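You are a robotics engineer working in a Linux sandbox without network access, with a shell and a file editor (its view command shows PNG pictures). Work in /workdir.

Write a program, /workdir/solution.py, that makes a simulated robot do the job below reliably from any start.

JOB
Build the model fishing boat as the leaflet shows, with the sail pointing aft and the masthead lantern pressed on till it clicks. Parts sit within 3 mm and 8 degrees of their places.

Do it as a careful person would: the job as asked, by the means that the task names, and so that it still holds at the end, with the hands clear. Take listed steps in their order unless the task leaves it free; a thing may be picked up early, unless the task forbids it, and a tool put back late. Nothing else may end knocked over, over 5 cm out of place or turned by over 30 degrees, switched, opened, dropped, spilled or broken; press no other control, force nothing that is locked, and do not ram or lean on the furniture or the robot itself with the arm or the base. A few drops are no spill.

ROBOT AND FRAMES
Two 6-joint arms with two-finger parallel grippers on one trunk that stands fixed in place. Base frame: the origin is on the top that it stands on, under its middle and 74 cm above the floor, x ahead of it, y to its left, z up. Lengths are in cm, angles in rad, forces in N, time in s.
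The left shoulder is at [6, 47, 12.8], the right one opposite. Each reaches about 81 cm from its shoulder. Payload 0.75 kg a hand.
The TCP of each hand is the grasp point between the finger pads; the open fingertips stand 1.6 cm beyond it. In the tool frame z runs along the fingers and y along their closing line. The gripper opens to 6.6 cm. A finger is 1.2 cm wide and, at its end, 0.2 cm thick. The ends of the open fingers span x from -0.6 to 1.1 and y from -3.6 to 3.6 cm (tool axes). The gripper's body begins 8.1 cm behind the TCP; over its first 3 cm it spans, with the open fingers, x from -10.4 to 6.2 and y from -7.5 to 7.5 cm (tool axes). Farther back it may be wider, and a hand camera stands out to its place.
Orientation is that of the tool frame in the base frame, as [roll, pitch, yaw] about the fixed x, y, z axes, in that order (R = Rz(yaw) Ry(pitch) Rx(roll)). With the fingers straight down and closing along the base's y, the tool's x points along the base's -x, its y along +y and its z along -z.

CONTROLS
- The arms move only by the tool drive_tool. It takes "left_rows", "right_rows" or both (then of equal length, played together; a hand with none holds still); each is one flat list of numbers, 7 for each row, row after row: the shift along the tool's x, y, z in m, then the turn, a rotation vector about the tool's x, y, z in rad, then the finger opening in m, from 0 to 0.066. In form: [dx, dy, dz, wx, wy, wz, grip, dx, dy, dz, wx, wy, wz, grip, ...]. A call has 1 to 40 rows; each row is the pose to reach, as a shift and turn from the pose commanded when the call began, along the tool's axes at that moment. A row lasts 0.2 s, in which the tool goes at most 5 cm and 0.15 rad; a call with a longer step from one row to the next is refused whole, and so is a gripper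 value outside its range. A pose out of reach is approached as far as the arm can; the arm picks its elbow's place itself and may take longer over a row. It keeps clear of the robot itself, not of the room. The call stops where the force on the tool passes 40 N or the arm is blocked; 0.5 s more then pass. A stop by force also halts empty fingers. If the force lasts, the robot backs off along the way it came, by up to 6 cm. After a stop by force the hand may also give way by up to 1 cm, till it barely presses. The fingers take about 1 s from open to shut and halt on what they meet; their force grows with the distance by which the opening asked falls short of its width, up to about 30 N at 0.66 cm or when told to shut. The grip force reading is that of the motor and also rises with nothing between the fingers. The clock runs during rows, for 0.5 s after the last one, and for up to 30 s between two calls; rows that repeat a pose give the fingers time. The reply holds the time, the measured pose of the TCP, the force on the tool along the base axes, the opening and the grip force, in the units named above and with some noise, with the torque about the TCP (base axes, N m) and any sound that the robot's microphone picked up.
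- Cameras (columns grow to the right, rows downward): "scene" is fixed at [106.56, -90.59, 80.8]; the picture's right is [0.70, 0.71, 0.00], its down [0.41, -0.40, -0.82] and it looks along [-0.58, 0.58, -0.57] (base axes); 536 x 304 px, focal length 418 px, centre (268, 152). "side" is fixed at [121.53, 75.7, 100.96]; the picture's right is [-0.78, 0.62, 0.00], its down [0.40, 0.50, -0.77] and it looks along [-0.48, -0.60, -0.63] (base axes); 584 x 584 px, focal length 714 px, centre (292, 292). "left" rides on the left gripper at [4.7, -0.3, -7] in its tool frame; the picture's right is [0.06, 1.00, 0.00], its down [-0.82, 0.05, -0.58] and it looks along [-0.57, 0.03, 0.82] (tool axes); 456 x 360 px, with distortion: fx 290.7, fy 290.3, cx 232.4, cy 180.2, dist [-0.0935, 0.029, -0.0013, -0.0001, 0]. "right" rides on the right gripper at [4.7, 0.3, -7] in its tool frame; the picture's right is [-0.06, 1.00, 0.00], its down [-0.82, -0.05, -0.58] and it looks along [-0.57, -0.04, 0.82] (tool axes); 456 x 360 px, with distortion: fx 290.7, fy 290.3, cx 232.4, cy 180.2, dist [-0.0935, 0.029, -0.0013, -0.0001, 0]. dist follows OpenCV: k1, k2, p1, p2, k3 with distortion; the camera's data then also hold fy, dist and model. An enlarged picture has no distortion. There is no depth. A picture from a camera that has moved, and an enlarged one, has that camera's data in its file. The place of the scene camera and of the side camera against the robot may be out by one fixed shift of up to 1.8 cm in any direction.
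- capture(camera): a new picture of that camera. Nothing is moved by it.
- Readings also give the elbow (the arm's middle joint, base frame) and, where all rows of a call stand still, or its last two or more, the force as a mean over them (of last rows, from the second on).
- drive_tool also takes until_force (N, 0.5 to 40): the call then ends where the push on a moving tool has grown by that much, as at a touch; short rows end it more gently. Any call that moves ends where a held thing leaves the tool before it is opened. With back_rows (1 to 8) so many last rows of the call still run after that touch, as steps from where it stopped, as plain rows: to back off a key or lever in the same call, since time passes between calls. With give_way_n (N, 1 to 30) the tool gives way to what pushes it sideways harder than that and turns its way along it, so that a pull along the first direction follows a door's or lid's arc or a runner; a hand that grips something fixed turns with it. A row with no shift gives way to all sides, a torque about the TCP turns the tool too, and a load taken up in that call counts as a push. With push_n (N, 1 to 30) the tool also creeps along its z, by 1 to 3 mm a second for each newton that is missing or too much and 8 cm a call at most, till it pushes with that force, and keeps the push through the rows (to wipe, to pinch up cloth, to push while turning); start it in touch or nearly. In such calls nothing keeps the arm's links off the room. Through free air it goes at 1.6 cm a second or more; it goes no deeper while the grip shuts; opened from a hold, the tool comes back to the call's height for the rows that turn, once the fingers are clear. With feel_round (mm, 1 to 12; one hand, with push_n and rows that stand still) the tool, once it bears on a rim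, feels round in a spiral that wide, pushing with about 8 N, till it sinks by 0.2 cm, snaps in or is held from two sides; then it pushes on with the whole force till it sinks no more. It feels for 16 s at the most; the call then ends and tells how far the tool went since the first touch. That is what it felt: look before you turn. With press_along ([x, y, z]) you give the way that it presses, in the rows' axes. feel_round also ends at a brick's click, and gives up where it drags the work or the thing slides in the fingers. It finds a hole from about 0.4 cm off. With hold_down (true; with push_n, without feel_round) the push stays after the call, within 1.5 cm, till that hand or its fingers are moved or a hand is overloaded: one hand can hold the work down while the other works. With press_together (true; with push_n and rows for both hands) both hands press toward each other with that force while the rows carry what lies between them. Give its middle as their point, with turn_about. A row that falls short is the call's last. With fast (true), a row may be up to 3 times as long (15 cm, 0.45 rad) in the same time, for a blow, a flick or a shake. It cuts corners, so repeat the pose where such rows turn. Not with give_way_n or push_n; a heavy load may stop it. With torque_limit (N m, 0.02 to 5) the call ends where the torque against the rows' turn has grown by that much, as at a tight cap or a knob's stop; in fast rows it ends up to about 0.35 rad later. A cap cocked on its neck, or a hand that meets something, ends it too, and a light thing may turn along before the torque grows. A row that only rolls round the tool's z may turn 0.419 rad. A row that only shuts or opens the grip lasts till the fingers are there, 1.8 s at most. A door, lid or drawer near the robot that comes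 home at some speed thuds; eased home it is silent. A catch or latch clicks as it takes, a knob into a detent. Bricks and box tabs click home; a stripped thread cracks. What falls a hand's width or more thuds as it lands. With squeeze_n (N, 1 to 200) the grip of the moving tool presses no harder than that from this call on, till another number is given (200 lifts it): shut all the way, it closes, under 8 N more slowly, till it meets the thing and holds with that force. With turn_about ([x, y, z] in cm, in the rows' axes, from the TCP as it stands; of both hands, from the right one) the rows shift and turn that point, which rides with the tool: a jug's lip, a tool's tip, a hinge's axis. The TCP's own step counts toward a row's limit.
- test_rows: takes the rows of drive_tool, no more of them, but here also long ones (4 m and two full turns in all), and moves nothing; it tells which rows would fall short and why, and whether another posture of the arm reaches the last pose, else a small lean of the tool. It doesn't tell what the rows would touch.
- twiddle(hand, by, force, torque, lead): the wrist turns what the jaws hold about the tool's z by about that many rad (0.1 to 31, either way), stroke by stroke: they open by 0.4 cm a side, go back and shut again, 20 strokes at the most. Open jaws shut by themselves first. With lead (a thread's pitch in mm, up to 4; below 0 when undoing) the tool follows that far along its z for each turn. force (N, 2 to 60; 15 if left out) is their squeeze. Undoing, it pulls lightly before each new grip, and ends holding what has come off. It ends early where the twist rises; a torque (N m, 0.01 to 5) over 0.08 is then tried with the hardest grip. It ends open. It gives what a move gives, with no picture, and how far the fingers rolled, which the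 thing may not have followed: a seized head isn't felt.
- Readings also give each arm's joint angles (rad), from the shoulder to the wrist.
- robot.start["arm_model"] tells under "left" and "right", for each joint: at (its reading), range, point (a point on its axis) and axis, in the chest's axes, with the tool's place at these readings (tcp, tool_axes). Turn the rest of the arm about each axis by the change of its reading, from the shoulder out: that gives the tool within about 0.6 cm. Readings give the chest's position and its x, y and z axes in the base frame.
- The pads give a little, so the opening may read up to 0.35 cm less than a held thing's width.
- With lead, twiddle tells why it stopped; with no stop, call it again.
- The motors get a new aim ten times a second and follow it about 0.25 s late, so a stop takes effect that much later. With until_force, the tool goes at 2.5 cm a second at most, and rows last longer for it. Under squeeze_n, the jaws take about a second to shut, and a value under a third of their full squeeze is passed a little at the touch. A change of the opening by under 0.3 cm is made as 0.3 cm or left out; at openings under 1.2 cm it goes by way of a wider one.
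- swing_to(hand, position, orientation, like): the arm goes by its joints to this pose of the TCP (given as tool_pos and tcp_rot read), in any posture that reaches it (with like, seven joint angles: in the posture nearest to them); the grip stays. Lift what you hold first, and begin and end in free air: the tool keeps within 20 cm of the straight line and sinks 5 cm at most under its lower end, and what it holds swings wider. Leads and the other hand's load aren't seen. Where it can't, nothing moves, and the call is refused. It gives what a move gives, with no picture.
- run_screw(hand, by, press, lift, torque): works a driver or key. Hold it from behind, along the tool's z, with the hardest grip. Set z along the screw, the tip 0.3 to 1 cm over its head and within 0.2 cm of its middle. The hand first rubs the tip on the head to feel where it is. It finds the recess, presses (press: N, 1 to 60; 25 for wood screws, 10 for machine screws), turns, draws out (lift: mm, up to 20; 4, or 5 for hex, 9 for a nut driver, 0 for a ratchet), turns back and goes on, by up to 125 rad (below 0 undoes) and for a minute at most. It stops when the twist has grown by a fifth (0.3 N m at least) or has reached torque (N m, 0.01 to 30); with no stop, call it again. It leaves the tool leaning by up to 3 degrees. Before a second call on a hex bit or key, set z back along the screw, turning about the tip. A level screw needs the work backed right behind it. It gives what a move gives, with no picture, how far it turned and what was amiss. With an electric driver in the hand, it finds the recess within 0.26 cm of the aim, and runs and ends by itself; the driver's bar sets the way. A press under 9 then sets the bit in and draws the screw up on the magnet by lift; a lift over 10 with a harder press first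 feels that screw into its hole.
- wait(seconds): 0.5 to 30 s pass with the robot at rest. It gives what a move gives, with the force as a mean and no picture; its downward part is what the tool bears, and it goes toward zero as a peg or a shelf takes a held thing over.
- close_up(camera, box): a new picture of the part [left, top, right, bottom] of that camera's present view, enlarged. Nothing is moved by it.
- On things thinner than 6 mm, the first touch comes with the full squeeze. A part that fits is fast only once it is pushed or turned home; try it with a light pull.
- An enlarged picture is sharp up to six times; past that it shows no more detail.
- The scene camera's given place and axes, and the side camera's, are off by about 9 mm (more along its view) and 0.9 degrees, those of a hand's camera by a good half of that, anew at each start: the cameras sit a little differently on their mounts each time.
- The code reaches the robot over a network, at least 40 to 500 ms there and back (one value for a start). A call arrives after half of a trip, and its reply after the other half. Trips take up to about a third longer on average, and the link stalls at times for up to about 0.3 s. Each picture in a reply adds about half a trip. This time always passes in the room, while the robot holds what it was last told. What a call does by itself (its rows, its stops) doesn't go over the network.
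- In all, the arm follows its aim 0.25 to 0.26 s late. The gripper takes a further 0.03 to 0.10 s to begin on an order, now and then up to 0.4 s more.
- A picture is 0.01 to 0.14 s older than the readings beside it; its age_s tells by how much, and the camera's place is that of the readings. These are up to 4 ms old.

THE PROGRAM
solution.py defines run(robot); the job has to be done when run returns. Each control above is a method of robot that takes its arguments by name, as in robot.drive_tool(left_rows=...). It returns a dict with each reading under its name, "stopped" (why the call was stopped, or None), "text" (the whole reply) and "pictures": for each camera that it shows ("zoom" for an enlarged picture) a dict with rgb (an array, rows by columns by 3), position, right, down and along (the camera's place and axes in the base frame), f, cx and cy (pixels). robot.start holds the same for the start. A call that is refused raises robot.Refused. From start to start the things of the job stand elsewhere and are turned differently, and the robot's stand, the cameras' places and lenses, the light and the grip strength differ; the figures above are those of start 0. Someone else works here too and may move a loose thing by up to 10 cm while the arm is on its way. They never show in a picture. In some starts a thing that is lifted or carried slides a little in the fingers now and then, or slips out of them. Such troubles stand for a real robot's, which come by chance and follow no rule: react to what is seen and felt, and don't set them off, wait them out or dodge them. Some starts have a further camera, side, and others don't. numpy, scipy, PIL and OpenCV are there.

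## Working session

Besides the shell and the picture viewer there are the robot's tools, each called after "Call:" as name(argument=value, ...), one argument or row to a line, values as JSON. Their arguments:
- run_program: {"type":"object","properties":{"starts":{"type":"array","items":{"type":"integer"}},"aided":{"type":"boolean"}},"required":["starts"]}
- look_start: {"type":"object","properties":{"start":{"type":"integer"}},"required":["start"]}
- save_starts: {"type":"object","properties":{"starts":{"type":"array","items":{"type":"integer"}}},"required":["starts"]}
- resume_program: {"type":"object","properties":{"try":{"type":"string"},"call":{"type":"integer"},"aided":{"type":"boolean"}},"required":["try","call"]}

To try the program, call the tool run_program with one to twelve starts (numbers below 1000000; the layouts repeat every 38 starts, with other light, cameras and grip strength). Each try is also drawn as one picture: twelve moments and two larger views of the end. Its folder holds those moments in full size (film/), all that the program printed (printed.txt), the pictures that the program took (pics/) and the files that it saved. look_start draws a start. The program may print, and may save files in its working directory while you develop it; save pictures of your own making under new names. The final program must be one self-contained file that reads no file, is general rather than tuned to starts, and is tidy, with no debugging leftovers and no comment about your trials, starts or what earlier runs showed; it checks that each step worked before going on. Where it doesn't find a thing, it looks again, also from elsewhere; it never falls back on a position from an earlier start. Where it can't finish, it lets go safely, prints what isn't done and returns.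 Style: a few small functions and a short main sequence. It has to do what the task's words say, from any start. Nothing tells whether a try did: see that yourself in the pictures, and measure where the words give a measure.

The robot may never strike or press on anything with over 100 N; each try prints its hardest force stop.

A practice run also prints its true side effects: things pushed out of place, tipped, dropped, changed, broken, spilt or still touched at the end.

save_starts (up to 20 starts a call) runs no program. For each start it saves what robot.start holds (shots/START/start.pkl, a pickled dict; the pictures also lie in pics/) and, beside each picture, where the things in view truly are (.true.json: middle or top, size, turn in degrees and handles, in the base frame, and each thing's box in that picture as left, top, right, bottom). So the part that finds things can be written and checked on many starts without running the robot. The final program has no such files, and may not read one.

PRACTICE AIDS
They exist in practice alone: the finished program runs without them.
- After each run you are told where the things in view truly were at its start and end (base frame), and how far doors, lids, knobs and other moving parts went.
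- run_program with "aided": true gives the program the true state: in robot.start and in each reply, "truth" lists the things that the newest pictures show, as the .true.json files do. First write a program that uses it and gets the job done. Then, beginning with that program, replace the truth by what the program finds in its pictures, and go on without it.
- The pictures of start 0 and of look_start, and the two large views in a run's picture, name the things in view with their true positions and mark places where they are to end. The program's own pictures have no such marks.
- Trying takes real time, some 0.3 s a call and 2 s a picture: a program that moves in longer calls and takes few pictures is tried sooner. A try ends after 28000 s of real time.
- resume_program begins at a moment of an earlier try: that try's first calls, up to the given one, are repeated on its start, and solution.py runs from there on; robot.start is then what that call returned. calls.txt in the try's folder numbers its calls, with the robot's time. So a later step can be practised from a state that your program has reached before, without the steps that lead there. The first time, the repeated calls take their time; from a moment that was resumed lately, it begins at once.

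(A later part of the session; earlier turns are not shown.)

```bash
cd /workdir && cat src/a_head.py src/b_shape.py src/c_models.py
```

```text
"""Builds the model fishing boat.

Every part is found by fitting a solid model of it to the edges in camera pictures. The same fit,
over several cameras at once, measures a held part against its seat while the arm lines it up.
Lengths are in cm; poses are 4 x 4 matrices in the base frame unless stated otherwise.
"""
import functools
import itertools

import cv2
import numpy as np
from scipy.ndimage import maximum_filter, minimum_filter
from scipy.optimize import least_squares
from scipy.spatial.transform import Rotation

inv, norm = np.linalg.inv, np.linalg.norm


# ---------------------------------------------------------------- poses

def pose(shift=(0, 0, 0), turn=(0, 0, 0)):
    T = np.eye(4)
    T[:3, :3] = cv2.Rodrigues(np.array(turn, float))[0]
    T[:3, 3] = shift
    return T


def at(x=0.0, y=0.0, z=0.0, yaw=0.0):
    return pose((x, y, z), (0, 0, np.radians(yaw)))


def turn_of(T):
    return Rotation.from_matrix(T[:3, :3]).as_rotvec()


def difference(A, B):
    """The shift and turn that take pose B to pose A."""
    return np.r_[A[:3, 3] - B[:3, 3], turn_of(A @ inv(B))]


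def yaw_of(T):
    return np.degrees(np.arctan2(T[1, 0], T[0, 0]))


def tilt_of(T):
    return np.degrees(np.arccos(np.clip(T[2, 2], -1, 1)))


def apply(T, points):
    return np.asarray(points, float) @ T[:3, :3].T + T[:3, 3]


def carried(poses, points):
    """The points as each of several poses places them."""
    return points @ poses[:, :3, :3].swapaxes(1, 2) + poses[:, None, :3, 3]


def unit(v):
    return v / (norm(v, axis=-1, keepdims=True) + 1e-12)


# ---------------------------------------------------------------- solid models

SIDES = 24
NOTHING = (1e3, -1, -1, -1, 0, 0, 0)


def loft(lower, upper, colour, outlined=True):
    """A convex solid between two rings of corners that run anticlockwise."""
    return [(np.array(lower, float), np.array(upper, float), colour, outlined)]


def ring(outline, z):
    return [(x, y, z) for x, y in outline]


def block(length, width, z0, z1, colour, x=0.0, y=0.0, outlined=True):
    corners = [(x + i * length / 2, y + j * width / 2) for i, j in ((1, 1), (-1, 1), (-1, -1), (1, -1))]
    return loft(ring(corners, z0), ring(corners, z1), colour, outlined)


def lathe(profile, colour, x=0.0, y=0.0):
    """A turned solid from its (radius, height) profile."""
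    angles = np.arange(SIDES) * 2 * np.pi / SIDES
    rings = [ring(zip(x + r * np.cos(angles), y + r * np.sin(angles)), z) for r, z in profile]
    return [solid for pair in zip(rings, rings[1:]) for solid in loft(*pair, colour)]


def rod(radius, z0, z1, colour, x=0.0, y=0.0, bevel=0.0):
    top = [(radius, z1 - bevel), (radius - bevel, z1)] if bevel else [(radius, z1)]
    return lathe([(radius, z0)] + top, colour, x, y)


def moved(solids, T):
    return [(apply(T, lower), apply(T, upper), *rest) for lower, upper, *rest in solids]


class Shape:
    """Convex solids and thin dark lines, prepared for ray casting and for tracing their edges."""

    def __init__(self, solids, lines=(), striped=False):
        self.recipe, self.striped = solids, striped
        self.planes = np.tile([0.0, 0, 0, 1], (len(solids), max(len(solid[0]) for solid in solids) + 2, 1))
        self.colours = np.array([solid[2] for solid in solids], float)
        self.solids = corners = [np.vstack(solid[:2]) for solid in solids]
        self.corners = np.vstack(corners)
        self.middle = (self.corners.min(0) + self.corners.max(0)) / 2
        self.top = self.corners[:, 2].max()
        self.radius = norm(self.corners - self.middle, axis=1).max()
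        self.centres = np.array([c.mean(0) for c in corners])
        self.radii = np.array([norm(c - c.mean(0), axis=1).max() for c in corners])
        edges = [(a, b, (0, 0, 1), (0, 0, 1), (1, 1, 0)) for a, b in lines]
        for k, (lower, upper, _, outlined) in enumerate(solids):
            next_lower, next_upper = np.roll(lower, -1, 0), np.roll(upper, -1, 0)
            sides = unit(np.cross(next_upper - lower, upper - next_lower))
            caps = -unit(np.cross(lower, next_lower).sum(0)), unit(np.cross(upper, next_upper).sum(0))
            normals = np.vstack([sides, *caps])
            self.planes[k, :len(normals)] = np.c_[normals, (corners[k] @ normals.T).max(0)]
            for i in range(len(sides) if outlined else 0):
                for a, b, other in ((lower[i], next_lower[i], caps[0]), (upper[i], next_upper[i], caps[1]),
                                    (lower[i], upper[i], sides[i - 1])):
                    edges.append((a, b, sides[i], other, (sides[i] @ other < 0.8, 0, 0)))
        self.starts, self.ends, self.faces_a, self.faces_b, flags = np.array(edges, float).reshape(-1, 5, 3).swapaxes(0, 1)
        self.sharp, self.is_line = flags[:, 0] > 0, flags[:, 1] > 0

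    def samples(self):
        """Points spread along the edges."""
        points = np.linspace(self.starts, self.ends, 12).reshape(-1, 3)
        return points[np.unique(np.round(points / 0.8), axis=0, return_index=True)[1]]

    def cast(self, origin, rays):
        """Distance, colour and surface normal where each ray first meets the shape."""
        towards = self.centres - origin
        ray, solid = np.nonzero((towards ** 2).sum(1) - (rays @ towards.T) ** 2 < self.radii ** 2)
        planes = self.planes[solid]
        slope = (planes[:, :, :3] @ rays[ray][:, :, None])[:, :, 0] + 1e-12
        reach = (self.planes[:, :, 3] - self.planes[:, :, :3] @ origin)[solid] / slope
        entries = np.where(slope < 0, reach, -np.inf)
        entry = entries.max(1)
        hits = np.flatnonzero((entry > 0) & (entry < np.where(slope > 0, reach, np.inf).min(1)))
        hits = hits[np.argsort(-entry[hits])]
        found = np.tile(NOTHING, (len(rays), 1))
        found[ray[hits]] = np.c_[entry[hits], self.colours[solid[hits]], planes[hits, entries[hits].argmax(1), :3]]
        return found

    def distance(self, points, within):
        """How far each point is from the shape, counted up to within."""
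        point, solid = np.nonzero(norm(points[:, None] - self.centres, axis=2) < self.radii + within)
        planes = self.planes[solid]
        found = np.full(len(points), float(within))
        np.minimum.at(found, point, ((planes[:, :, :3] @ points[point][:, :, None])[:, :, 0] - planes[:, :, 3]).max(1))
        return found


class Body:
    """Anything with a pose, on its own or riding on a parent: a part, a hand, a camera."""

    def __init__(self, name, shape=None, local=None, parent=None):
        self.name, self.shape, self.local, self.parent = name, shape, local, parent

    @property
    def pose(self):
        return self.parent.pose @ self.local if self.parent else self.local

    @property
    def place(self):
        return self.pose[:3, 3]

    @property
    def middle(self):
        return apply(self.pose, self.shape.middle)

    def chain(self):
        return [self] + (self.parent.chain() if self.parent else [])

    def ride_on(self, parent):
        self.local, self.parent = inv(parent.pose) @ self.pose if parent else self.pose, parent


# ---------------------------------------------------------------- the kit

WOOD, DECK, TABLE, BROWN = (140, 100, 65), (150, 118, 78), (130, 102, 78), (45, 30, 20)
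WHITE, CREAM, BRASS, DARK = (168, 162, 156), (160, 143, 100), (90, 60, 8), (22, 21, 21)
RED, GREEN, YELLOW, BLUE = (124, 22, 8), (10, 92, 35), (135, 95, 4), (35, 60, 92)
ORANGE, RUST, TEAL = (165, 70, 25), (100, 40, 13), (55, 88, 85)
DECK_Z, TRAY_Z = 6.2, 0.5


def on_wall(solids, yaw, distance):
    """Stands solids that were drawn flat on the upright wall that faces -y, turned by yaw."""
    return moved(solids, at(yaw=yaw) @ at(y=-distance) @ pose(turn=(np.pi / 2, 0, 0)))


def hull_shape():
    side = [(-15.5, 2.58), (-14.82, 3.59), (-13.09, 4.48), (-10.15, 5.09), (-4.04, 5.5), (2.98, 5.4),
            (7.46, 4.71), (10.83, 3.58), (13.42, 2.08), (15.5, 0.22)]
    rail, z = np.array([(x, -y) for x, y in side] + side[::-1]), DECK_Z
    keel, waterline = ring(rail * (0.75, 0.3), 1.5), ring(rail * (0.9, 0.8), z - 3)
    solids = (block(24.83, 8.33, 0, 1.2, DARK) + loft(keel, waterline, BROWN, False)
              + loft(waterline, ring(rail, z - 0.1), TEAL, False) + loft(ring(rail, z - 0.1), ring(rail, z), DECK, False)
              + block(1.62, 1.62, z, z + 1.75, BRASS, -13.4) + block(1, 1, z, z + 1.754, DARK, -13.4)
              + rod(0.945, z, z + 1.73, BRASS, 7.4) + rod(0.6, z, z + 1.734, DARK, 7.4))
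    for x, radius, height in ((-9.9, 0.39, 1.6), (-5.8, 0.295, 6.05), (-3.2, 0.295, 6.05), (11.49, 0.28, 1.05)):
        solids += rod(radius, z, z + height, WOOD, x, bevel=0.1)
    for k in (-1, 1):
        solids += block(0.37, 4.44, z, z + 0.75, BROWN, 2.4 + k * 1.54) + block(3.45, 0.37, z, z + 0.75, BROWN, 2.4, k * 2.035)
    for a, b in zip(rail, np.roll(rail, 1, 0)):
        heading = np.degrees(np.arctan2(*(b - a)[::-1]))
        solids += moved(rod(0.195, 0, norm(b - a), WHITE), at(*a, z, heading) @ pose(turn=(0, np.pi / 2, 0)))
    seams = [(-15.2, 15), (-15.2, 13.7), (-15.2, 12.2), (-14.4, 10.3), (-12, 7)]
    return Shape(solids, [[(x, 1.1 * k, z + 0.005) for x in seams[abs(k)]] for k in range(-4, 5)])


def tray_shape():
    centres = np.repeat([(8.9, 11.9), (-8.9, 11.9), (-8.9, -11.9), (8.9, -11.9)], 4, axis=0)
    angles = (np.arange(4)[:, None] + np.linspace(0, 1, 4)).ravel() * np.pi / 2
    outer, inner = (centres + r * np.c_[np.cos(angles), np.sin(angles)] for r in (1.09, 0.69))
    solids = loft(ring(outer, 0), ring(outer, TRAY_Z - 0.01), TEAL, False)
    for i in range(len(outer)):
        piece = [outer[i - 1], outer[i], inner[i], inner[i - 1]]
        solids += loft(ring(piece, TRAY_Z), ring(piece, 1.05), TEAL)
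    return Shape(solids)


def leaflet_shape():
    sheet = [[(21 * i, y + j, z) for i, j in ((1, 0.3), (-1, 0.3), (-1, 0), (1, 0))] for y, z in ((-9.55, 0.2), (4.07, 26.35))]
    foot = [(20.5, 9.6, 0), (-20.5, 9.6, 0), (-20.5, -9, 0), (20.5, -9, 0)]
    return Shape(loft(*sheet, WHITE) + loft(foot, np.array(sheet[1]) * (0.97, 1, 0.97), WHITE, False))


def cabin_solids():
    solids = block(6.01, 5.01, 0, 2.35, WHITE)
    for k in (-1, 1):
        solids += rod(0.32, -0.004, 2.354, DARK, 1.3 * k)
        solids += on_wall(sum((rod(0.46, 0, 0.015, DARK, x, 1.145) for x in (-1.8, 0, 1.8)), []), 90 + 90 * k, 2.505)
    return solids


def wheelhouse_solids():
    solids = block(4.61, 4.0, 0, 2.76, CREAM)
    for k in (-1, 1):
        solids += rod(0.32, -0.004, 2.764, DARK, 1.3 * k)
        solids += on_wall(sum((block(0.99, 1.08, 0, 0.03, DARK, x, 1.825) for x in (-1.3, 0, 1.3)), []), 90 + 90 * k, 2.0)
        solids += on_wall(sum((block(1.38, 1.08, 0, 0.03, DARK, x, 1.825) for x in (-0.9, 0.9)), []), 90 * k, 2.305)
    return solids


def roof_solids():
    return (block(6.6, 5.39, 0, 1.14, RED) + rod(0.5, 1.14, 2.28, WOOD, -1.5, bevel=0.1)
            + rod(0.25, 1.14, 2.1, WOOD, 2.1, 1.7, 0.1) + rod(0.25, 1.14, 2.1, WOOD, 2.1, -1.7, 0.1))


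def side_lantern_solids(colour):
    return rod(0.705, 0, 0.265, BRASS) + lathe([(0.685, 0.265), (0.685, 1.475), (0.39, 1.8)], colour)


def lifebuoy_solids():
    return lathe([(1.3, 0), (1.5, 0.19), (1.5, 0.81), (1.3, 1.0)], ORANGE) + rod(0.62, -0.004, 1.004, ORANGE)


def funnel_solids():
    return rod(1.2, 0, 5.16, YELLOW) + rod(1.212, 3.99, 5.05, DARK) + rod(0.94, 5, 5.164, DARK)


def sail_solids():
    cloth = [(-0.4, 3.25), (-0.4, 9.44), (-3.0, 8.0), (-5.19, 3.65)]
    return (block(1, 1, 0, 1.8, WOOD) + rod(0.605, 1.8, 11.15, WOOD, bevel=0.12)
            + on_wall(loft(ring(cloth, -0.18), ring(cloth, 0.18), RUST), 0, 0))


def hatch_solids():
    return (block(2.55, 3.55, 0, 0.73, BROWN) + block(3.56, 4.54, 0.73, 1.76, BLUE)
            + block(0.4, 4.6, 1.76, 1.86, BLUE, -1) + block(0.4, 4.6, 1.76, 1.86, BLUE, 1))


def capstan_solids():
    return lathe([(1.195, 0), (1.195, 1.32), (0.9, 1.6), (0.9, 1.9), (1.195, 2.18), (1.1, 2.6)], DARK)


def foremast_solids():
    return rod(0.605, 0, 8.1, WOOD, bevel=0.05) + rod(0.35, 8.1, 11.95, WOOD, bevel=0.15)


def barrel_solids():
    return rod(1.31, 0, 1.33, WHITE) + rod(1.32, 0.5, 0.86, BLUE) + rod(0.37, -0.004, 1.334, DARK)


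def masthead_solids():
    return lathe([(0.805, 0), (0.805, 1.45), (0.33, 2.05)], BRASS) + rod(0.815, 0.46, 1.29, CREAM)


class Part(Body):
    """A part of the boat.

    It belongs at seat on the body named carrier and slides down by travel to get there. It looks
    the same after a turn by period degrees (0: round). The fingertips take it at one of heights,
    across widths (along its y, then along its x)."""

    def __init__(self, name, solids, carrier, seat, travel, period, heights, widths):
        super().__init__(name, Shape(solids, striped=name == "lifebuoy"))
        self.carrier, self.seat, self.travel, self.period = carrier, at(*seat), travel, period
        self.heights, self.widths = heights, widths
        self.alike = [at(yaw=yaw) for yaw in range(0, 360, period or 12)]
        self.clicks = name == "masthead lantern"


def kit():
    """The parts in the leaflet's order. The hull's x points to the bow and its y to port."""
    return [
        Part("cabin", cabin_solids(), "hull", (-4.5, 0, DECK_Z), 6.1, 180, (1.1,), (5.0, 6.0)),
        Part("wheelhouse", wheelhouse_solids(), "hull", (-4.5, 0, 8.6), 3.7, 180, (1.3,), (4.0, 4.6)),
        Part("roof", roof_solids(), "hull", (-4.5, 0, 11.4), 0.9, 360, (0.6,), (5.4,)),
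        Part("red lantern", side_lantern_solids(RED), "roof", (2.1, 1.7, 1.2), 0.9, 0, (0.9,), (1.4,)),
        Part("green lantern", side_lantern_solids(GREEN), "roof", (2.1, -1.7, 1.2), 0.9, 0, (0.9,), (1.4,)),
        Part("lifebuoy", lifebuoy_solids(), "roof", (-1.5, 0, 1.2), 1.1, 0, (0.5,), (3.0,)),
        Part("funnel", funnel_solids(), "hull", (-9.9, 0, DECK_Z), 1.6, 0, (3.2, 4.2), (2.4,)),
        Part("sail", sail_solids(), "hull", (-13.4, 0, DECK_Z), 1.8, 360, (10.1,), (1.2,)),
        Part("hatch cover", hatch_solids(), "hull", (2.4, 0, 6.3), 0.7, 180, (1.25,), (4.6, 3.6)),
        Part("capstan", capstan_solids(), "hull", (11.5, 0, DECK_Z), 1.1, 0, (0.9,), (2.4,)),
        Part("foremast", foremast_solids(), "hull", (7.4, 0, DECK_Z), 1.8, 0, (6.8,), (1.2,)),
        Part("barrel", barrel_solids(), "foremast", (0, 0, 8.05), 3.95, 0, (0.65,), (2.6,)),
        Part("masthead lantern", masthead_solids(), "foremast", (0, 0, 11.15), 0.85, 0, (0.7,), (1.6,)),
    ]


def hand_shape(opening):
    """The gripper in the tool frame. Only the ends of the fingers are exact enough to be traced."""
    solids = block(4.4, 15, -12, -7.6, DARK, outlined=False) + block(5.6, 4.8, -14.5, -9, DARK, -7.6, outlined=False)
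    solids += block(6, 6, -22, -12, DARK, outlined=False)
    for k in (1, -1):
        root, middle, tip = ([(x, k * (opening / 2 + y), z) for x, y in ((x1, y1), (x0, y1), (x0, y0), (x1, y0))][::k]
                             for x0, x1, y0, y1, z in ((-2.9, 2.9, 0.85, 2.7, -6.8), (-2.02, 1.82, 0.52, 2.44, -3.5),
                                                       (-0.135, 0.846, 0.0, 0.14, 1.59)))
        solids += loft(root, middle, DARK, False) + loft(middle, tip, DARK)
    return Shape(solids)
```

```bash
cd /workdir && cat src/d_fit.py src/e_arm.py
```

```text
# ---------------------------------------------------------------- fitting models to pictures

def camera_pose(picture):
    T = pose(picture["position"])
    T[:3, :3] = Rotation.from_matrix(np.array([picture[k] for k in ("right", "down", "along")]).T).as_matrix()
    return T


def tone(rgb):
    """Log brightness, scaled down, and two log hue ratios: differences of these hardly depend on the light."""
    return np.log(np.asarray(rgb, np.float32) + 20) @ np.float32([[0.2, 0.7, 0.4], [0.2, -0.7, 0.4], [0.2, 0, -0.8]])


class View:
    """A picture and the camera that took it."""

    def __init__(self, picture, camera):
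        self.camera = camera
        self.rgb = picture["rgb"].astype(np.float32)
        self.size = np.array(self.rgb.shape[1::-1])
        self.focal = np.array([picture["f"], picture.get("fy", picture["f"])])
        self.centre = np.array([picture["cx"], picture["cy"]]) - 0.5
        self.lens = np.array(picture.get("dist", np.zeros(5)))
        self.changed = None

    def project(self, points):
        p = apply(inv(self.camera.pose), points)
        x, y = p[..., 0] / np.maximum(p[..., 2], 0.3), p[..., 1] / np.maximum(p[..., 2], 0.3)
        k1, k2, p1, p2, k3 = self.lens
        r2 = np.minimum(x * x + y * y, 1.5)
        radial = 1 + r2 * (k1 + r2 * (k2 + r2 * k3))
        bent = (x * radial + 2 * p1 * x * y + p2 * (r2 + 2 * x * x), y * radial + p1 * (r2 + 2 * y * y) + 2 * p2 * x * y)
        return np.stack(bent, -1) * self.focal + self.centre

    def scale(self, points):
        """Pixels to the centimetre at these points."""
        return self.focal[0] / norm(points - self.camera.place, axis=-1)

    def shows(self, pixels, border=3):
        return ((pixels > border) & (pixels < self.size - 1 - border)).all(-1)

    def may_show(self, body):
        x, y, z = apply(inv(self.camera.pose), body.middle)
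        low, high = -1.1 * self.centre / self.focal, 1.1 * (self.size - self.centre) / self.focal
        low, high = np.minimum(low, low / 1.1), np.maximum(high, high / 1.1)
        return bool(((low * z - (x, y)) / np.hypot(1, low) < body.shape.radius).all()
                    and (((x, y) - high * z) / np.hypot(1, high) < body.shape.radius).all())

    def colours(self, pixels):
        return cv2.remap(self.rgb, pixels.astype(np.float32), None, cv2.INTER_LINEAR, borderMode=cv2.BORDER_REPLICATE)

    def compare(self, before, now):
        """Marks how much each pixel has changed between two whole pictures of the same fixed camera, from 0 to 1."""
        change = length(cv2.GaussianBlur(tone(now.rgb) - tone(before.rgb), (0, 0), 0.8))
        pixels = (np.dstack(np.meshgrid(*map(np.arange, self.size))) - self.centre) * now.focal / self.focal + now.centre
        self.changed = cv2.remap(np.clip((change - 2 * np.median(change)) / 0.06, 0, 1), np.float32(pixels), None, cv2.INTER_LINEAR)

    def coarse(self, shrink):
        """The picture made smaller, and its edges as vectors of twice their normal's angle."""
        small = cv2.resize(self.rgb, None, fx=1 / shrink, fy=1 / shrink, interpolation=cv2.INTER_AREA)
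        smooth = cv2.GaussianBlur(small, (0, 0), 0.7)
        gx, gy = [cv2.Sobel(smooth, -1, *order) / 8 for order in ((1, 0), (0, 1))]
        energy = (gx * gx + gy * gy).sum(2) + (0.04 * (smooth.mean(2) + 40)) ** 2
        return small, np.dstack([(gx * gx - gy * gy).sum(2) / energy, 2 * (gx * gy).sum(2) / energy])


def doubled(normals):
    a, b = normals.T
    return np.float32([a * a - b * b, 2 * a * b]).T


def cast(bodies, origin, targets):
    """Distance, colour and normal of what is seen from origin in the direction of each target."""
    rays = unit(targets - origin)
    seen = np.tile(NOTHING, (len(rays), 1))
    for body in bodies:
        T, towards = body.pose, body.middle - origin
        near = np.flatnonzero(towards @ towards - (rays @ towards) ** 2 < body.shape.radius ** 2)
        if len(near):
            hits = body.shape.cast(apply(inv(T), origin), rays[near] @ T[:3, :3])
            nearer = hits[:, 0] < seen[near, 0]
            seen[near[nearer]] = hits[nearer]
    return seen


class Outline:
    """Points along the edges of one body that a view should show, given all bodies around."""

    def __init__(self, view, body, bodies, count):
        self.view, self.body = view, body
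        shape, T, eye = body.shape, body.pose, view.camera.place
        to_eye = apply(inv(T), eye) - shape.starts
        front_a, front_b = (to_eye * shape.faces_a).sum(1) > 0, (to_eye * shape.faces_b).sum(1) > 0
        edges = np.flatnonzero((front_a != front_b) | (front_a & shape.sharp))
        spans = shape.ends - shape.starts
        pixels = view.project(apply(T, shape.starts[edges, None] + np.linspace(0, 1, 9)[:, None] * spans[edges, None]))
        lengths = norm(np.diff(np.clip(pixels, 0, view.size), axis=1), axis=2)
        lengths *= view.shows(pixels[:, 1:]) | view.shows(pixels[:, :-1])
        self.spacing = max(3.0, lengths.sum() / count)
        marks = np.arange(0.5, lengths.sum(), self.spacing)
        place = np.interp(marks, np.r_[0, np.cumsum(lengths + 1e-9)], np.arange(lengths.size + 1) / 8)
        edge = edges[place.astype(int)]
        points, along = shape.starts[edge] + place[:, None] % 1 * spans[edge], unit(spans[edge])
        world = apply(T, points)
        across = unit(np.cross(world - eye, along @ T[:3, :3].T)) / view.scale(world)[:, None]
        on, plus, minus = np.split(cast(bodies, eye, np.vstack([world, world + 0.3 * across, world - 0.3 * across])), 3)
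        contrast = norm(plus[:, 1:4] - minus[:, 1:4], axis=1) > 1
        step = abs(plus[:, 0] - minus[:, 0]) > 0.3 + 4 * norm(across, axis=1)
        crease = (plus[:, 4:] * minus[:, 4:]).sum(1) < 0.4
        keep = ((on[:, 0] > norm(world - eye, axis=1) - 0.05) & (contrast | step | crease | shape.is_line[edge])
                & view.shows(view.project(world)))
        self.points, self.along, self.is_line = points[keep], along[keep], shape.is_line[edge[keep]]
        change = tone(plus[keep, 1:4]) - tone(minus[keep, 1:4])
        known = (plus[keep, 1] >= 0) & (minus[keep, 1] >= 0) & (norm(change, axis=1) > 0.25) & (not shape.striped)
        self.polarity = unit(change) * known[:, None]
        self.scale = view.scale(world[keep])
        self.support = np.zeros(len(self.points))

    def pixels(self):
        """Where the points fall in the picture, and the edge normals there."""
        pixels, further = self.view.project(apply(self.body.pose, [self.points, self.points + 0.01 * self.along]))
        return pixels, unit(further - pixels)[:, ::-1] * (-1, 1)

    def motion(self, movers):
        """Pixel motion of each point for a small shift and turn of each mover, in its parent's axes."""
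        C, world = self.view.camera.pose, apply(self.body.pose, self.points)
        p = apply(inv(C), world)
        gain = (C[:3, :2].T - (p[:, :2] / p[:, 2:])[:, :, None] * C[:3, 2]) * (self.view.focal[0] / p[:, 2])[:, None, None]
        result = np.zeros((len(p), 2, len(movers), 6))
        for k, mover in enumerate(movers):
            sign = (mover in self.body.chain()) - (mover in self.view.camera.chain())
            if sign:
                axes = sign * (mover.parent.pose[:3, :3] if mover.parent else np.eye(3))
                result[:, :, k, :3] = gain @ axes
                result[:, :, k, 3:] = np.cross((world - mover.place)[:, None], gain) @ axes
        return result.reshape(len(p), 2, 6 * len(movers))

    def match(self, spread):
        """Offset along each normal to the likeliest picture edge within some spreads, and the normals."""
        pixels, normals = self.pixels()
        reach = np.ceil(min(3 * spread.max(), 60)) + 3
        offsets = np.arange(-reach, reach + 0.1, 0.5)
        line = pixels[:, None] + offsets[:, None] * normals[:, None]
        profile = sum(self.view.colours(line + k * normals[:, None, ::-1] * (1, -1)) for k in (-1, 0, 1)) / 3
        grey = cv2.transform(profile, np.full((1, 3), 1 / 3))
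        strength = np.where(self.is_line[:, None], 6 * smoothed(smoothed(grey, 1.5, True), 1.5, True),
                            length(smoothed(profile, 1.5, True))) / (smoothed(grey, 4) + 40)
        change = smoothed(tone(profile), 2.5, True)
        agreement = np.clip(0.3 + 1.5 * (change @ self.polarity[:, :, None])[:, :, 0] / (length(change) + 1e-9), 0, 1)
        agreement[~self.polarity.any(1)] = 1
        left, mid, right = strength[:, :-2], strength[:, 1:-1], strength[:, 2:]
        where = offsets[1:-1] + 0.25 * np.clip((right - left) / np.maximum(2 * mid - left - right, 1e-9), -1, 1)
        clear = np.clip((mid - 0.006) / 0.03, 0, 1) * ((mid > left) & (mid >= right)) * agreement[:, 1:-1]
        odds = clear * np.sqrt(np.maximum(mid, 0) / (mid * clear).max(1, keepdims=True).clip(1e-6))
        odds = odds * np.exp(-0.5 * (where / spread[:, None]) ** 2)
        best = np.arange(len(pixels)), odds.argmax(1)
        self.support = odds[best] / (odds.sum(1) + 0.15)
        return where[best], normals


def smoothed(rows, sigma, slope=False):
    """Each row, or its slope, after Gaussian smoothing."""
    x = np.arange(-int(3.5 * sigma), int(3.5 * sigma) + 1)
    kernel = cv2.getGaussianKernel(len(x), sigma).T * (x / sigma ** 2 if slope else 1)
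    return cv2.filter2D(rows, -1, kernel, borderType=cv2.BORDER_REPLICATE)


def length(image):
    return np.sqrt(cv2.transform(image * image, np.ones((1, 3))))


def trace(views, shown, bodies):
    """The outlines of the shown bodies in each view."""
    outlines = []
    for view in views:
        around = [body for body in bodies if view.may_show(body)]
        outlines += [Outline(view, body, around, 1200 if body.name == "hull" else 300) for body in shown if body in around]
    return [outline for outline in outlines if len(outline.points)]


def nudge(movers, steps):
    for mover, step in zip(movers, steps.reshape(-1, 6)):
        T = pose(turn=step[3:]) @ mover.local
        T[:3, 3] = mover.local[:3, 3] + step[:3]
        mover.local = T


def stiffness(slack):
    return 1 / np.maximum(np.concatenate(list(slack.values())), 1e-5) ** 2


class Fit:
    """Moves bodies until the outlines of the shown ones lie on the pictures' edges.

    slack maps each body that may move to how far it may be out (three shifts, three turns, in its
    parent's axes). spread is how far (cm) the outlines may be off to begin with."""

    def __init__(self, views, shown, bodies, slack, spread, priors=None):
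        priors = priors or [body.local for body in slack]
        for spreads in np.split(np.geomspace(spread, 0.02, 12), 2):
            self.outlines = trace(views, shown, bodies)
            for spread in spreads:
                normal = np.diag(stiffness(slack))
                pull = normal @ np.concatenate([difference(prior, body.local) for body, prior in zip(slack, priors)])
                for outline in self.outlines:
                    blur = np.hypot(0.8, spread * outline.scale)
                    offset, normals = outline.match(blur)
                    rows = (normals[:, None] @ outline.motion(slack))[:, 0]
                    weighted = rows.T * 0.3 * outline.support / blur ** 2
                    normal += weighted @ rows
                    pull += weighted @ offset
                nudge(slack, np.linalg.solve(normal, pull))
        covariance = inv(normal)
        self.covariance = {body: covariance[6 * k:6 * k + 6, 6 * k:6 * k + 6] for k, body in enumerate(slack)}

    def support(self, *bodies):
        """The share of these bodies' outlines (or of all) that lies on edges."""
        shares = [outline.support for outline in self.outlines if not bodies or outline.body in bodies]
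        return sum(share.sum() for share in shares) / (sum(map(len, shares)) + 5)

    def evidence(self):
        """The length of outline that lies on edges, less a share of the length that does not."""
        return sum(((outline.support - 0.35) * outline.spacing / outline.scale).sum() for outline in self.outlines)

    def refutes(self, body):
        """Whether the body should show well in these views but does not."""
        return sum(len(o.points) for o in self.outlines if o.body is body) > 60 and self.support(body) < 0.5


def search(view, shown, bodies, slack, reach, rolls=(0,)):
    """Moves bodies roughly into place from a guess that is up to reach pixels, and a roll, out in one view."""
    outlines = trace([view], shown, bodies)
    if not outlines:
        return
    shrink = float(np.clip(reach / 16, 1, 6))
    small, edges = view.coarse(shrink)
    slopes = np.dstack([cv2.Sobel(tone(small), -1, *order) / 8 for order in ((1, 0), (0, 1))])
    r = int(reach / shrink)
    features = np.dstack([slopes / np.sqrt((slopes ** 2).sum(2, keepdims=True) + 0.04 ** 2), edges])
    features = np.pad(features, ((r, r), (r, r), (0, 0)))
    pixels, normals = (np.vstack(part) for part in zip(*(o.pixels() for o in outlines)))
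    polarity = np.vstack([o.polarity for o in outlines])
    steps = ~np.concatenate([o.is_line for o in outlines])
    weights = np.float32(np.hstack([normals[:, :1] * polarity, normals[:, 1:] * polarity, doubled(normals) / 2]))
    best, shifts = -np.inf, None
    for roll in rolls:
        rolled = (pixels - pixels.mean(0)) @ at(yaw=roll)[:2, :2].T + pixels.mean(0)
        cells = np.clip((rolled + 0.5) / shrink, 0, np.array(small.shape[1::-1]) - 1).astype(int)
        score = np.zeros((2 * r + 1, 2 * r + 1), np.float32)
        for (x, y), weight in zip(cells[steps], weights[steps]):
            score += features[y:y + 2 * r + 1, x:x + 2 * r + 1] @ weight
        _, peak, _, cell = cv2.minMaxLoc(score)
        if peak > best:
            best, shifts = peak, rolled + (np.array(cell) - r) * shrink - pixels
    rows = np.vstack([o.motion(slack) for o in outlines]).reshape(shifts.size, -1)
    nudge(slack, np.linalg.solve(np.diag(stiffness(slack)) * len(rows) / 10 + rows.T @ rows, rows.T @ shifts.ravel()))


def likeness(colours, colour):
    return np.exp(-((tone(colours) - tone(colour)) ** 2).sum(-1) / 0.12)


def resemblance(view, image, body, others):
    """For each colour of a body, how much each pixel of the view's image has it without other things to account for it."""
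    unexplained = np.ones(image.shape[:2], np.float32)
    for other in others:
        for corners, colour in zip(other.shape.solids, other.shape.colours):
            if likeness(body.shape.colours, colour).max() > 0.3:
                outline = (view.project(apply(other.pose, corners)) + 0.5) * len(image) / view.size[1]
                cv2.fillConvexPoly(unexplained, cv2.convexHull(np.int32(outline)), 0.4)
    if view.changed is not None:
        unexplained = (unexplained / 2) ** (1 - cv2.resize(view.changed, image.shape[1::-1])) * unexplained ** 0.3
    return {colour: likeness(image, colour) * unexplained for colour in set(map(tuple, body.shape.colours))}


class Scanner:
    """Scores one view for a body standing at each place of a level grid."""

    def __init__(self, view, body, others, centre, reach, step):
        self.view, self.body, self.cells = view, body, 2 * int(reach / step) + 1
        shrink = max(1.0, step * view.scale(centre))
        small, self.edges = view.coarse(shrink)
        self.inside = np.ones(small.shape[:2], np.float32)
        self.likeness = resemblance(view, small, body, others)
        lens = np.array([[view.focal[0], 0, view.centre[0] + 0.5 - shrink / 2],
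                         [0, view.focal[1], view.centre[1] + 0.5 - shrink / 2], [0, 0, shrink]])
        self.projection = lens @ inv(view.camera.pose)[:3] @ at(-step * (self.cells // 2), -step * (self.cells // 2))
        self.step = step

    def sample(self, image, point):
        """What the image shows of this point of the body, for each place of the grid."""
        warp = np.column_stack([self.projection[:, :2] * self.step, self.projection @ (*point, 1)])
        return cv2.warpPerspective(image, warp, (self.cells, self.cells), flags=cv2.INTER_LINEAR | cv2.WARP_INVERSE_MAP)

    def shares(self):
        """For each place: the shares of matching edges, of matching colours, and of the body in view."""
        view, body = self.view, self.body
        outline = Outline(view, body, [body], 250 if body.name == "hull" else 100)
        corners = view.project(apply(body.pose, body.shape.corners))
        grid = np.dstack(np.meshgrid(*np.linspace(corners.min(0), corners.max(0), 11)[1:-1].T)).reshape(-1, 2)
        rays = unit(np.c_[(grid - view.centre) / view.focal, np.ones(len(grid))] @ view.camera.pose[:3, :3].T)
        hits = cast([body], view.camera.place, view.camera.place + rays)
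        surface = [(view.camera.place + hit[0] * ray, tuple(hit[1:4])) for hit, ray in zip(hits, rays) if hit[1] >= 0]
        steps = ~outline.is_line
        if not steps.any() or not surface:
            return np.zeros((3, self.cells, self.cells))
        edges = zip(apply(body.pose, outline.points[steps]), doubled(outline.pixels()[1][steps]))
        return np.array([sum(cv2.transform(self.sample(self.edges, point), normal[None]) for point, normal in edges) / steps.sum(),
                         sum(self.sample(self.likeness[colour], point) for point, colour in surface) / len(surface),
                         np.mean([self.sample(self.inside, point) for point, _ in surface[::6]], 0)])


def scan(views, body, others, guesses, reach, step, quorum=1):
    """For each guess, the best pose within a level shift of it that quorum views show: a list of (score, pose), best first."""
    scanners = [Scanner(view, body, others, guesses[0][:3, 3], reach, step) for view in views]
    found = []
    for body.local in guesses:
        edges, colours, seen = sum(scanner.shares() for scanner in scanners)
        _, score, _, cell = cv2.minMaxLoc(np.sqrt(edges.clip(0) * colours) / np.maximum(seen + 0.1, quorum))
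        found.append((score, at(*(np.array(cell) - len(seen) // 2) * step) @ body.local))
    return sorted(found, key=lambda entry: -entry[0])


# ---------------------------------------------------------------- the arms

UPPER_ARM, FOREARM, WRIST, LIMB_RADIUS = 30.59, 30.0, 19.97, 3.0
JOINT_RANGE = np.array([(-2.9, -1.5, 0.33, -2.6, 0.12, -2.9), (2.9, 1.37, 2.8, 2.6, 2.1, 2.9)])
JOINT_STIFFNESS = np.array([4300, 26500, 22700, 7800, 3700, 1040])  # N cm / rad
FINGERTIPS = np.array([0.4, 0, 1.59])
OPEN = 6.6


class Trouble(Exception):
    """A step did not go as it should."""


def spin(axis, angles):
    T = np.tile(np.eye(4), np.shape(angles) + (1, 1))
    i, j = {"y": (2, 0), "z": (0, 1)}[axis]
    T[..., i, i] = T[..., j, j] = np.cos(angles)
    T[..., j, i], T[..., i, j] = np.sin(angles), -np.sin(angles)
    return T


def links(joints):
    """Elbow, wrist and tool poses from the shoulder. At all joints zero the arm points straight up."""
    q = np.moveaxis(joints, -1, 0)
    elbow = spin("z", q[0]) @ spin("y", q[1]) @ at(z=UPPER_ARM)
    wrist = elbow @ spin("y", q[2]) @ at(z=FOREARM)
    return elbow, wrist, wrist @ spin("z", q[3]) @ spin("y", q[4]) @ spin("z", q[5]) @ at(z=WRIST)


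def joint_angles(tool):
    """The inverse of links, elbow up. For a pose out of reach the arm is stretched out towards it."""
    x, y, z = np.moveaxis(tool[..., :3, 3] - WRIST * tool[..., :3, 2], -1, 0)
    bend = np.arccos(np.clip((x * x + y * y + z * z - UPPER_ARM ** 2 - FOREARM ** 2) / (2 * UPPER_ARM * FOREARM), -1, 0.985))
    waist = np.arctan2(y, x)
    lean = np.arctan2(np.hypot(x, y), z) - np.arctan2(FOREARM * np.sin(bend), UPPER_ARM + FOREARM * np.cos(bend))
    M = spin("y", -lean - bend) @ spin("z", -waist) @ tool
    return np.stack([waist, lean, bend, np.arctan2(M[..., 1, 2], M[..., 0, 2]), np.arccos(M[..., 2, 2].clip(-1, 1)),
                     np.arctan2(M[..., 2, 1], -M[..., 2, 0])], -1)


def pointing(tips, heading, pitch):
    """The tool pose with its fingertips at tips, pitched from straight down towards heading (degrees)."""
    return at(*tips, heading) @ spin("y", np.radians(180 - pitch)) @ pose(-FINGERTIPS)


class Arm:
    """One arm. It learns how its readings differ from the truth and how far each joint trails its aim."""

    ERRORS = np.array([0.9] * 3 + [0.012] * 3 + [0.015, 0.008, 0.012, 0.05, 0.05, 0.05] + [0.1] * 3 + [0.006] * 3)

    def __init__(self, robot, side):
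        self.robot, self.side = robot, side
        self.shoulder = pose(np.add(robot.start["arm_model"][side]["point"][1], robot.start["chest position"]))
        self.errors, self.sightings, self.remainder = np.zeros(18), [], np.eye(4)
        self.rising, self.trim, self.push, self.clicked = np.ones(6, int), np.zeros((2, 6)), 0.0, False
        self.hand, self.grip, self.opening = Body(side + " hand"), OPEN, None
        self.load = self.stopover = None
        self.read(robot.start)
        self.aim = self.joints
        self.camera = Body(side, local=inv(self.reading) @ camera_pose(robot.start["pictures"][side]), parent=self.hand)
        self.pinch = Body("pinch", local=pose(FINGERTIPS), parent=self.hand)
        self.home = pointing(self.shoulder[:3, 3] * (1, 1.12, 1) + (26, 0, 12), 0, 10)

    def read(self, reply):
        self.reply = reply
        self.clicked |= any(sound in str(reply.get("heard")) for sound in ("click", "snap"))
        self.reading = pose(reply[self.side + "_tool_pos"], Rotation.from_euler("xyz", reply[self.side + "_tcp_rot"]).as_rotvec())
        self.joints = joint_angles(inv(self.shoulder) @ self.reading)
        self.hand.local = self.hand_at(self.joints)
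        if reply[self.side + "_gripper_width"] != self.opening:
            self.opening = reply[self.side + "_gripper_width"]
            self.hand.shape = hand_shape(self.opening)

    @property
    def held(self):
        """The pose of the load in the hand."""
        return self.pinch.local @ self.load.local

    def heading(self, place):
        return np.degrees(np.arctan2(*(place - self.shoulder[:3, 3])[1::-1]))

    def model(self, joints, errors):
        return self.shoulder @ pose(errors[:3], errors[3:6]) @ links(joints + errors[6:12])[2] @ pose(errors[12:15], errors[15:])

    def hand_at(self, joints):
        return self.model(joints, self.errors) @ self.remainder

    def joints_for(self, hand):
        base = self.shoulder @ pose(self.errors[:3], self.errors[3:6])
        return joint_angles(inv(base) @ hand @ inv(pose(self.errors[12:15], self.errors[15:]) @ self.remainder)) - self.errors[6:12]

    def limbs(self, joints):
        """Points along the middle of the upper arm, which is cranked backwards, the elbow and the forearm."""
        elbow, wrist, _ = (self.shoulder @ pose(self.errors[:3], self.errors[3:6]) @ link for link in links(joints + self.errors[6:12]))
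        upper = np.vstack([np.linspace((-1.8, 0, -21.5), (-5.8, 0, -1.2), 8), (0, 3, 0), (0, -3, 0)])
        return np.hstack([carried(elbow, upper), carried(wrist, np.linspace((0, 0, -FOREARM), (0, 0, 0), 11))])

    def learn(self, covariance):
        """Takes the hand's present pose, which was just fitted to pictures, as a measurement."""
        weight = np.linalg.cholesky(inv(covariance + np.diag([0.06] * 3 + [0.002] * 3) ** 2)).T
        self.sightings = [s for s in self.sightings if norm(s[0] - self.joints) > 0.05] + [(self.joints, self.hand.pose, weight)]
        joints, seen, weights = map(np.array, zip(*self.sightings))

        def misfit(scaled):
            hands = self.model(joints, scaled * self.ERRORS)
            gaps = np.c_[(hands - seen)[:, :3, 3], Rotation.from_matrix((hands @ inv(seen))[:, :3, :3]).as_rotvec()]
            return np.r_[(weights @ gaps[:, :, None]).ravel(), scaled]

        self.errors = least_squares(misfit, self.errors / self.ERRORS, loss="soft_l1", f_scale=2, ftol=1e-3).x * self.ERRORS
        self.remainder = inv(self.model(self.joints, self.errors)) @ self.hand.pose

    def lags(self, joints):
        """How far each joint's aim has to lie beyond where it is to rest: when falling, and when rising."""
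        out = norm(links(joints)[1][:2, 3]) - 50
        return np.array([(-2, -33 - 0.76 * out, -14, -2, -5, -2), (2, -5 - 0.22 * out, -3, 3, 1, 2)]) / 1000 + self.trim

    def lag(self, joints):
        return self.lags(joints)[self.rising, range(6)]

    def jacobian(self, joints, point):
        """Shift and turn of a point of the hand (rows) for each joint's turn (columns)."""
        *moved, still = self.hand_at(joints + 0.001 * np.eye(7, 6)) @ pose(point)
        return np.array([difference(T, still) for T in moved]).T / 0.001

    def follow(self, path, push=None):
        """Drives through these joint positions, one to a row: in free air, or ending with a downward push (N)."""
        aims, farthest = [], self.joints
        for joints, self.push in zip(path, np.linspace(self.push, push or 0, len(path) + 1)[1:]):
            going = abs(joints - farthest) > 0.0025
            self.rising = np.where(going, joints > farthest, self.rising)
            farthest = np.where(going | ((joints > farthest) == self.rising), joints, farthest)
            aims.append(joints + self.lag(joints) - (self.push and self.push * self.jacobian(joints, FINGERTIPS)[2] / JOINT_STIFFNESS))
        for first in range(0, len(aims), 40):
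            self.drive(aims[first:first + 40])
        if push is None:
            self.trim[self.rising, range(6)] += 0.3 * (np.ptp(path, axis=0) > 0.006) * (path[-1] - self.joints).clip(-0.015, 0.015)

    def drive(self, aims):
        """Sends these aims for the joints. The wrist quivers meanwhile, since the arm ignores very small steps."""
        quiver = np.resize([0, 0.014], len(aims))[::-1, None] * np.eye(6)[5]
        steps = inv(links(self.aim)[2]) @ links(aims + quiver)[2]
        rows = [float(value) for step in steps for value in (*step[:3, 3] / 100, *turn_of(step), self.grip / 100)]
        self.read(self.robot.drive_tool(**{self.side + "_rows": rows}))
        self.aim = aims[-1]
        if self.reply["stopped"]:
            self.aim, self.push = self.joints, 0.0
            raise Trouble(self.reply["stopped"].split(";")[0])

    def shift(self, gap, point, rows=3, push=0):
        """Moves a point of the hand a little, leaving the sticky shoulder alone, and pushes down by so much more (N)."""
        weights, jacobian = 1 / np.array([0.01, 0.01, 0.02, 0.01, 0.01, 0.005]), self.jacobian(self.joints, point)
        effect = weights[:, None] * jacobian
        ease = np.array([0.001, 1e-5, 0.01, 0.01, 0.01, 0.02])
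        step = np.linalg.solve(effect.T @ effect + np.diag(ease ** -2), effect.T @ (weights * gap))
        step -= push * jacobian[2] / JOINT_STIFFNESS
        self.push += push
        self.drive(self.aim + step * np.minimum(np.arange(1, rows + 1) / (rows - 2), 1)[:, None])

    def creep(self, hand, point, tolerance):
        """Edges a point of the hand to where this pose has it, going by the readings."""
        for _ in range(8):
            gap = difference(hand @ pose(point), self.hand.pose @ pose(point))
            note("   creep", gap * UNITS)
            if norm(gap[:2]) < tolerance and abs(gap[2]) < 0.13 and abs(gap[5]) < tolerance / 4:
                return
            self.shift(0.6 * gap.clip(-0.6, 0.6), point)

    def glide(self, waypoints, speed=3.0):
        """Joint positions from here through the waypoints, at most speed cm apart, easing in and out."""
        waypoints = np.array([self.joints, *waypoints])
        changes = abs(np.diff(waypoints, axis=0))
        along = np.r_[0, np.cumsum(np.maximum(norm(changes * (75, 75, 45, 0, 0, 0), axis=1), 28 * changes.sum(1)) + 1e-6)]
        rows = int(np.ceil(along[-1] / speed)) + 3
        pace = np.minimum(np.minimum(np.arange(1, rows + 1) / 2, np.arange(rows, 0, -1) ** 1.5 / 8), 1)
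        return np.array([np.interp(np.cumsum(pace) / pace.sum() * along[-1], along, column) for column in waypoints.T]).T

    def move(self, hand, speed=1.0, push=None):
        """Takes the hand to this pose in a straight line."""
        step = difference(hand, self.hand.pose)
        line = [pose(self.hand.place + k * step[:3], k * step[3:]) @ pose(-self.hand.place) @ self.hand.pose for k in np.linspace(0, 1, 7)[1:]]
        path = self.glide(self.joints_for(np.array(line)), speed)
        self.follow([*path, path[-1]], push)

        self.grip = min(opening, OPEN)
        self.drive([self.aim] * 2)

    def swing_home(self):
        """Goes home in a way that leaves no doubt about the arm's aim."""
        self.read(self.robot.swing_to(hand=self.side, position=self.home[:3, 3].tolist(),
                                      orientation=Rotation.from_matrix(self.home[:3, :3]).as_euler("xyz").tolist()))
        self.aim, self.push = joint_angles(inv(self.shoulder) @ self.home), 0.0
```

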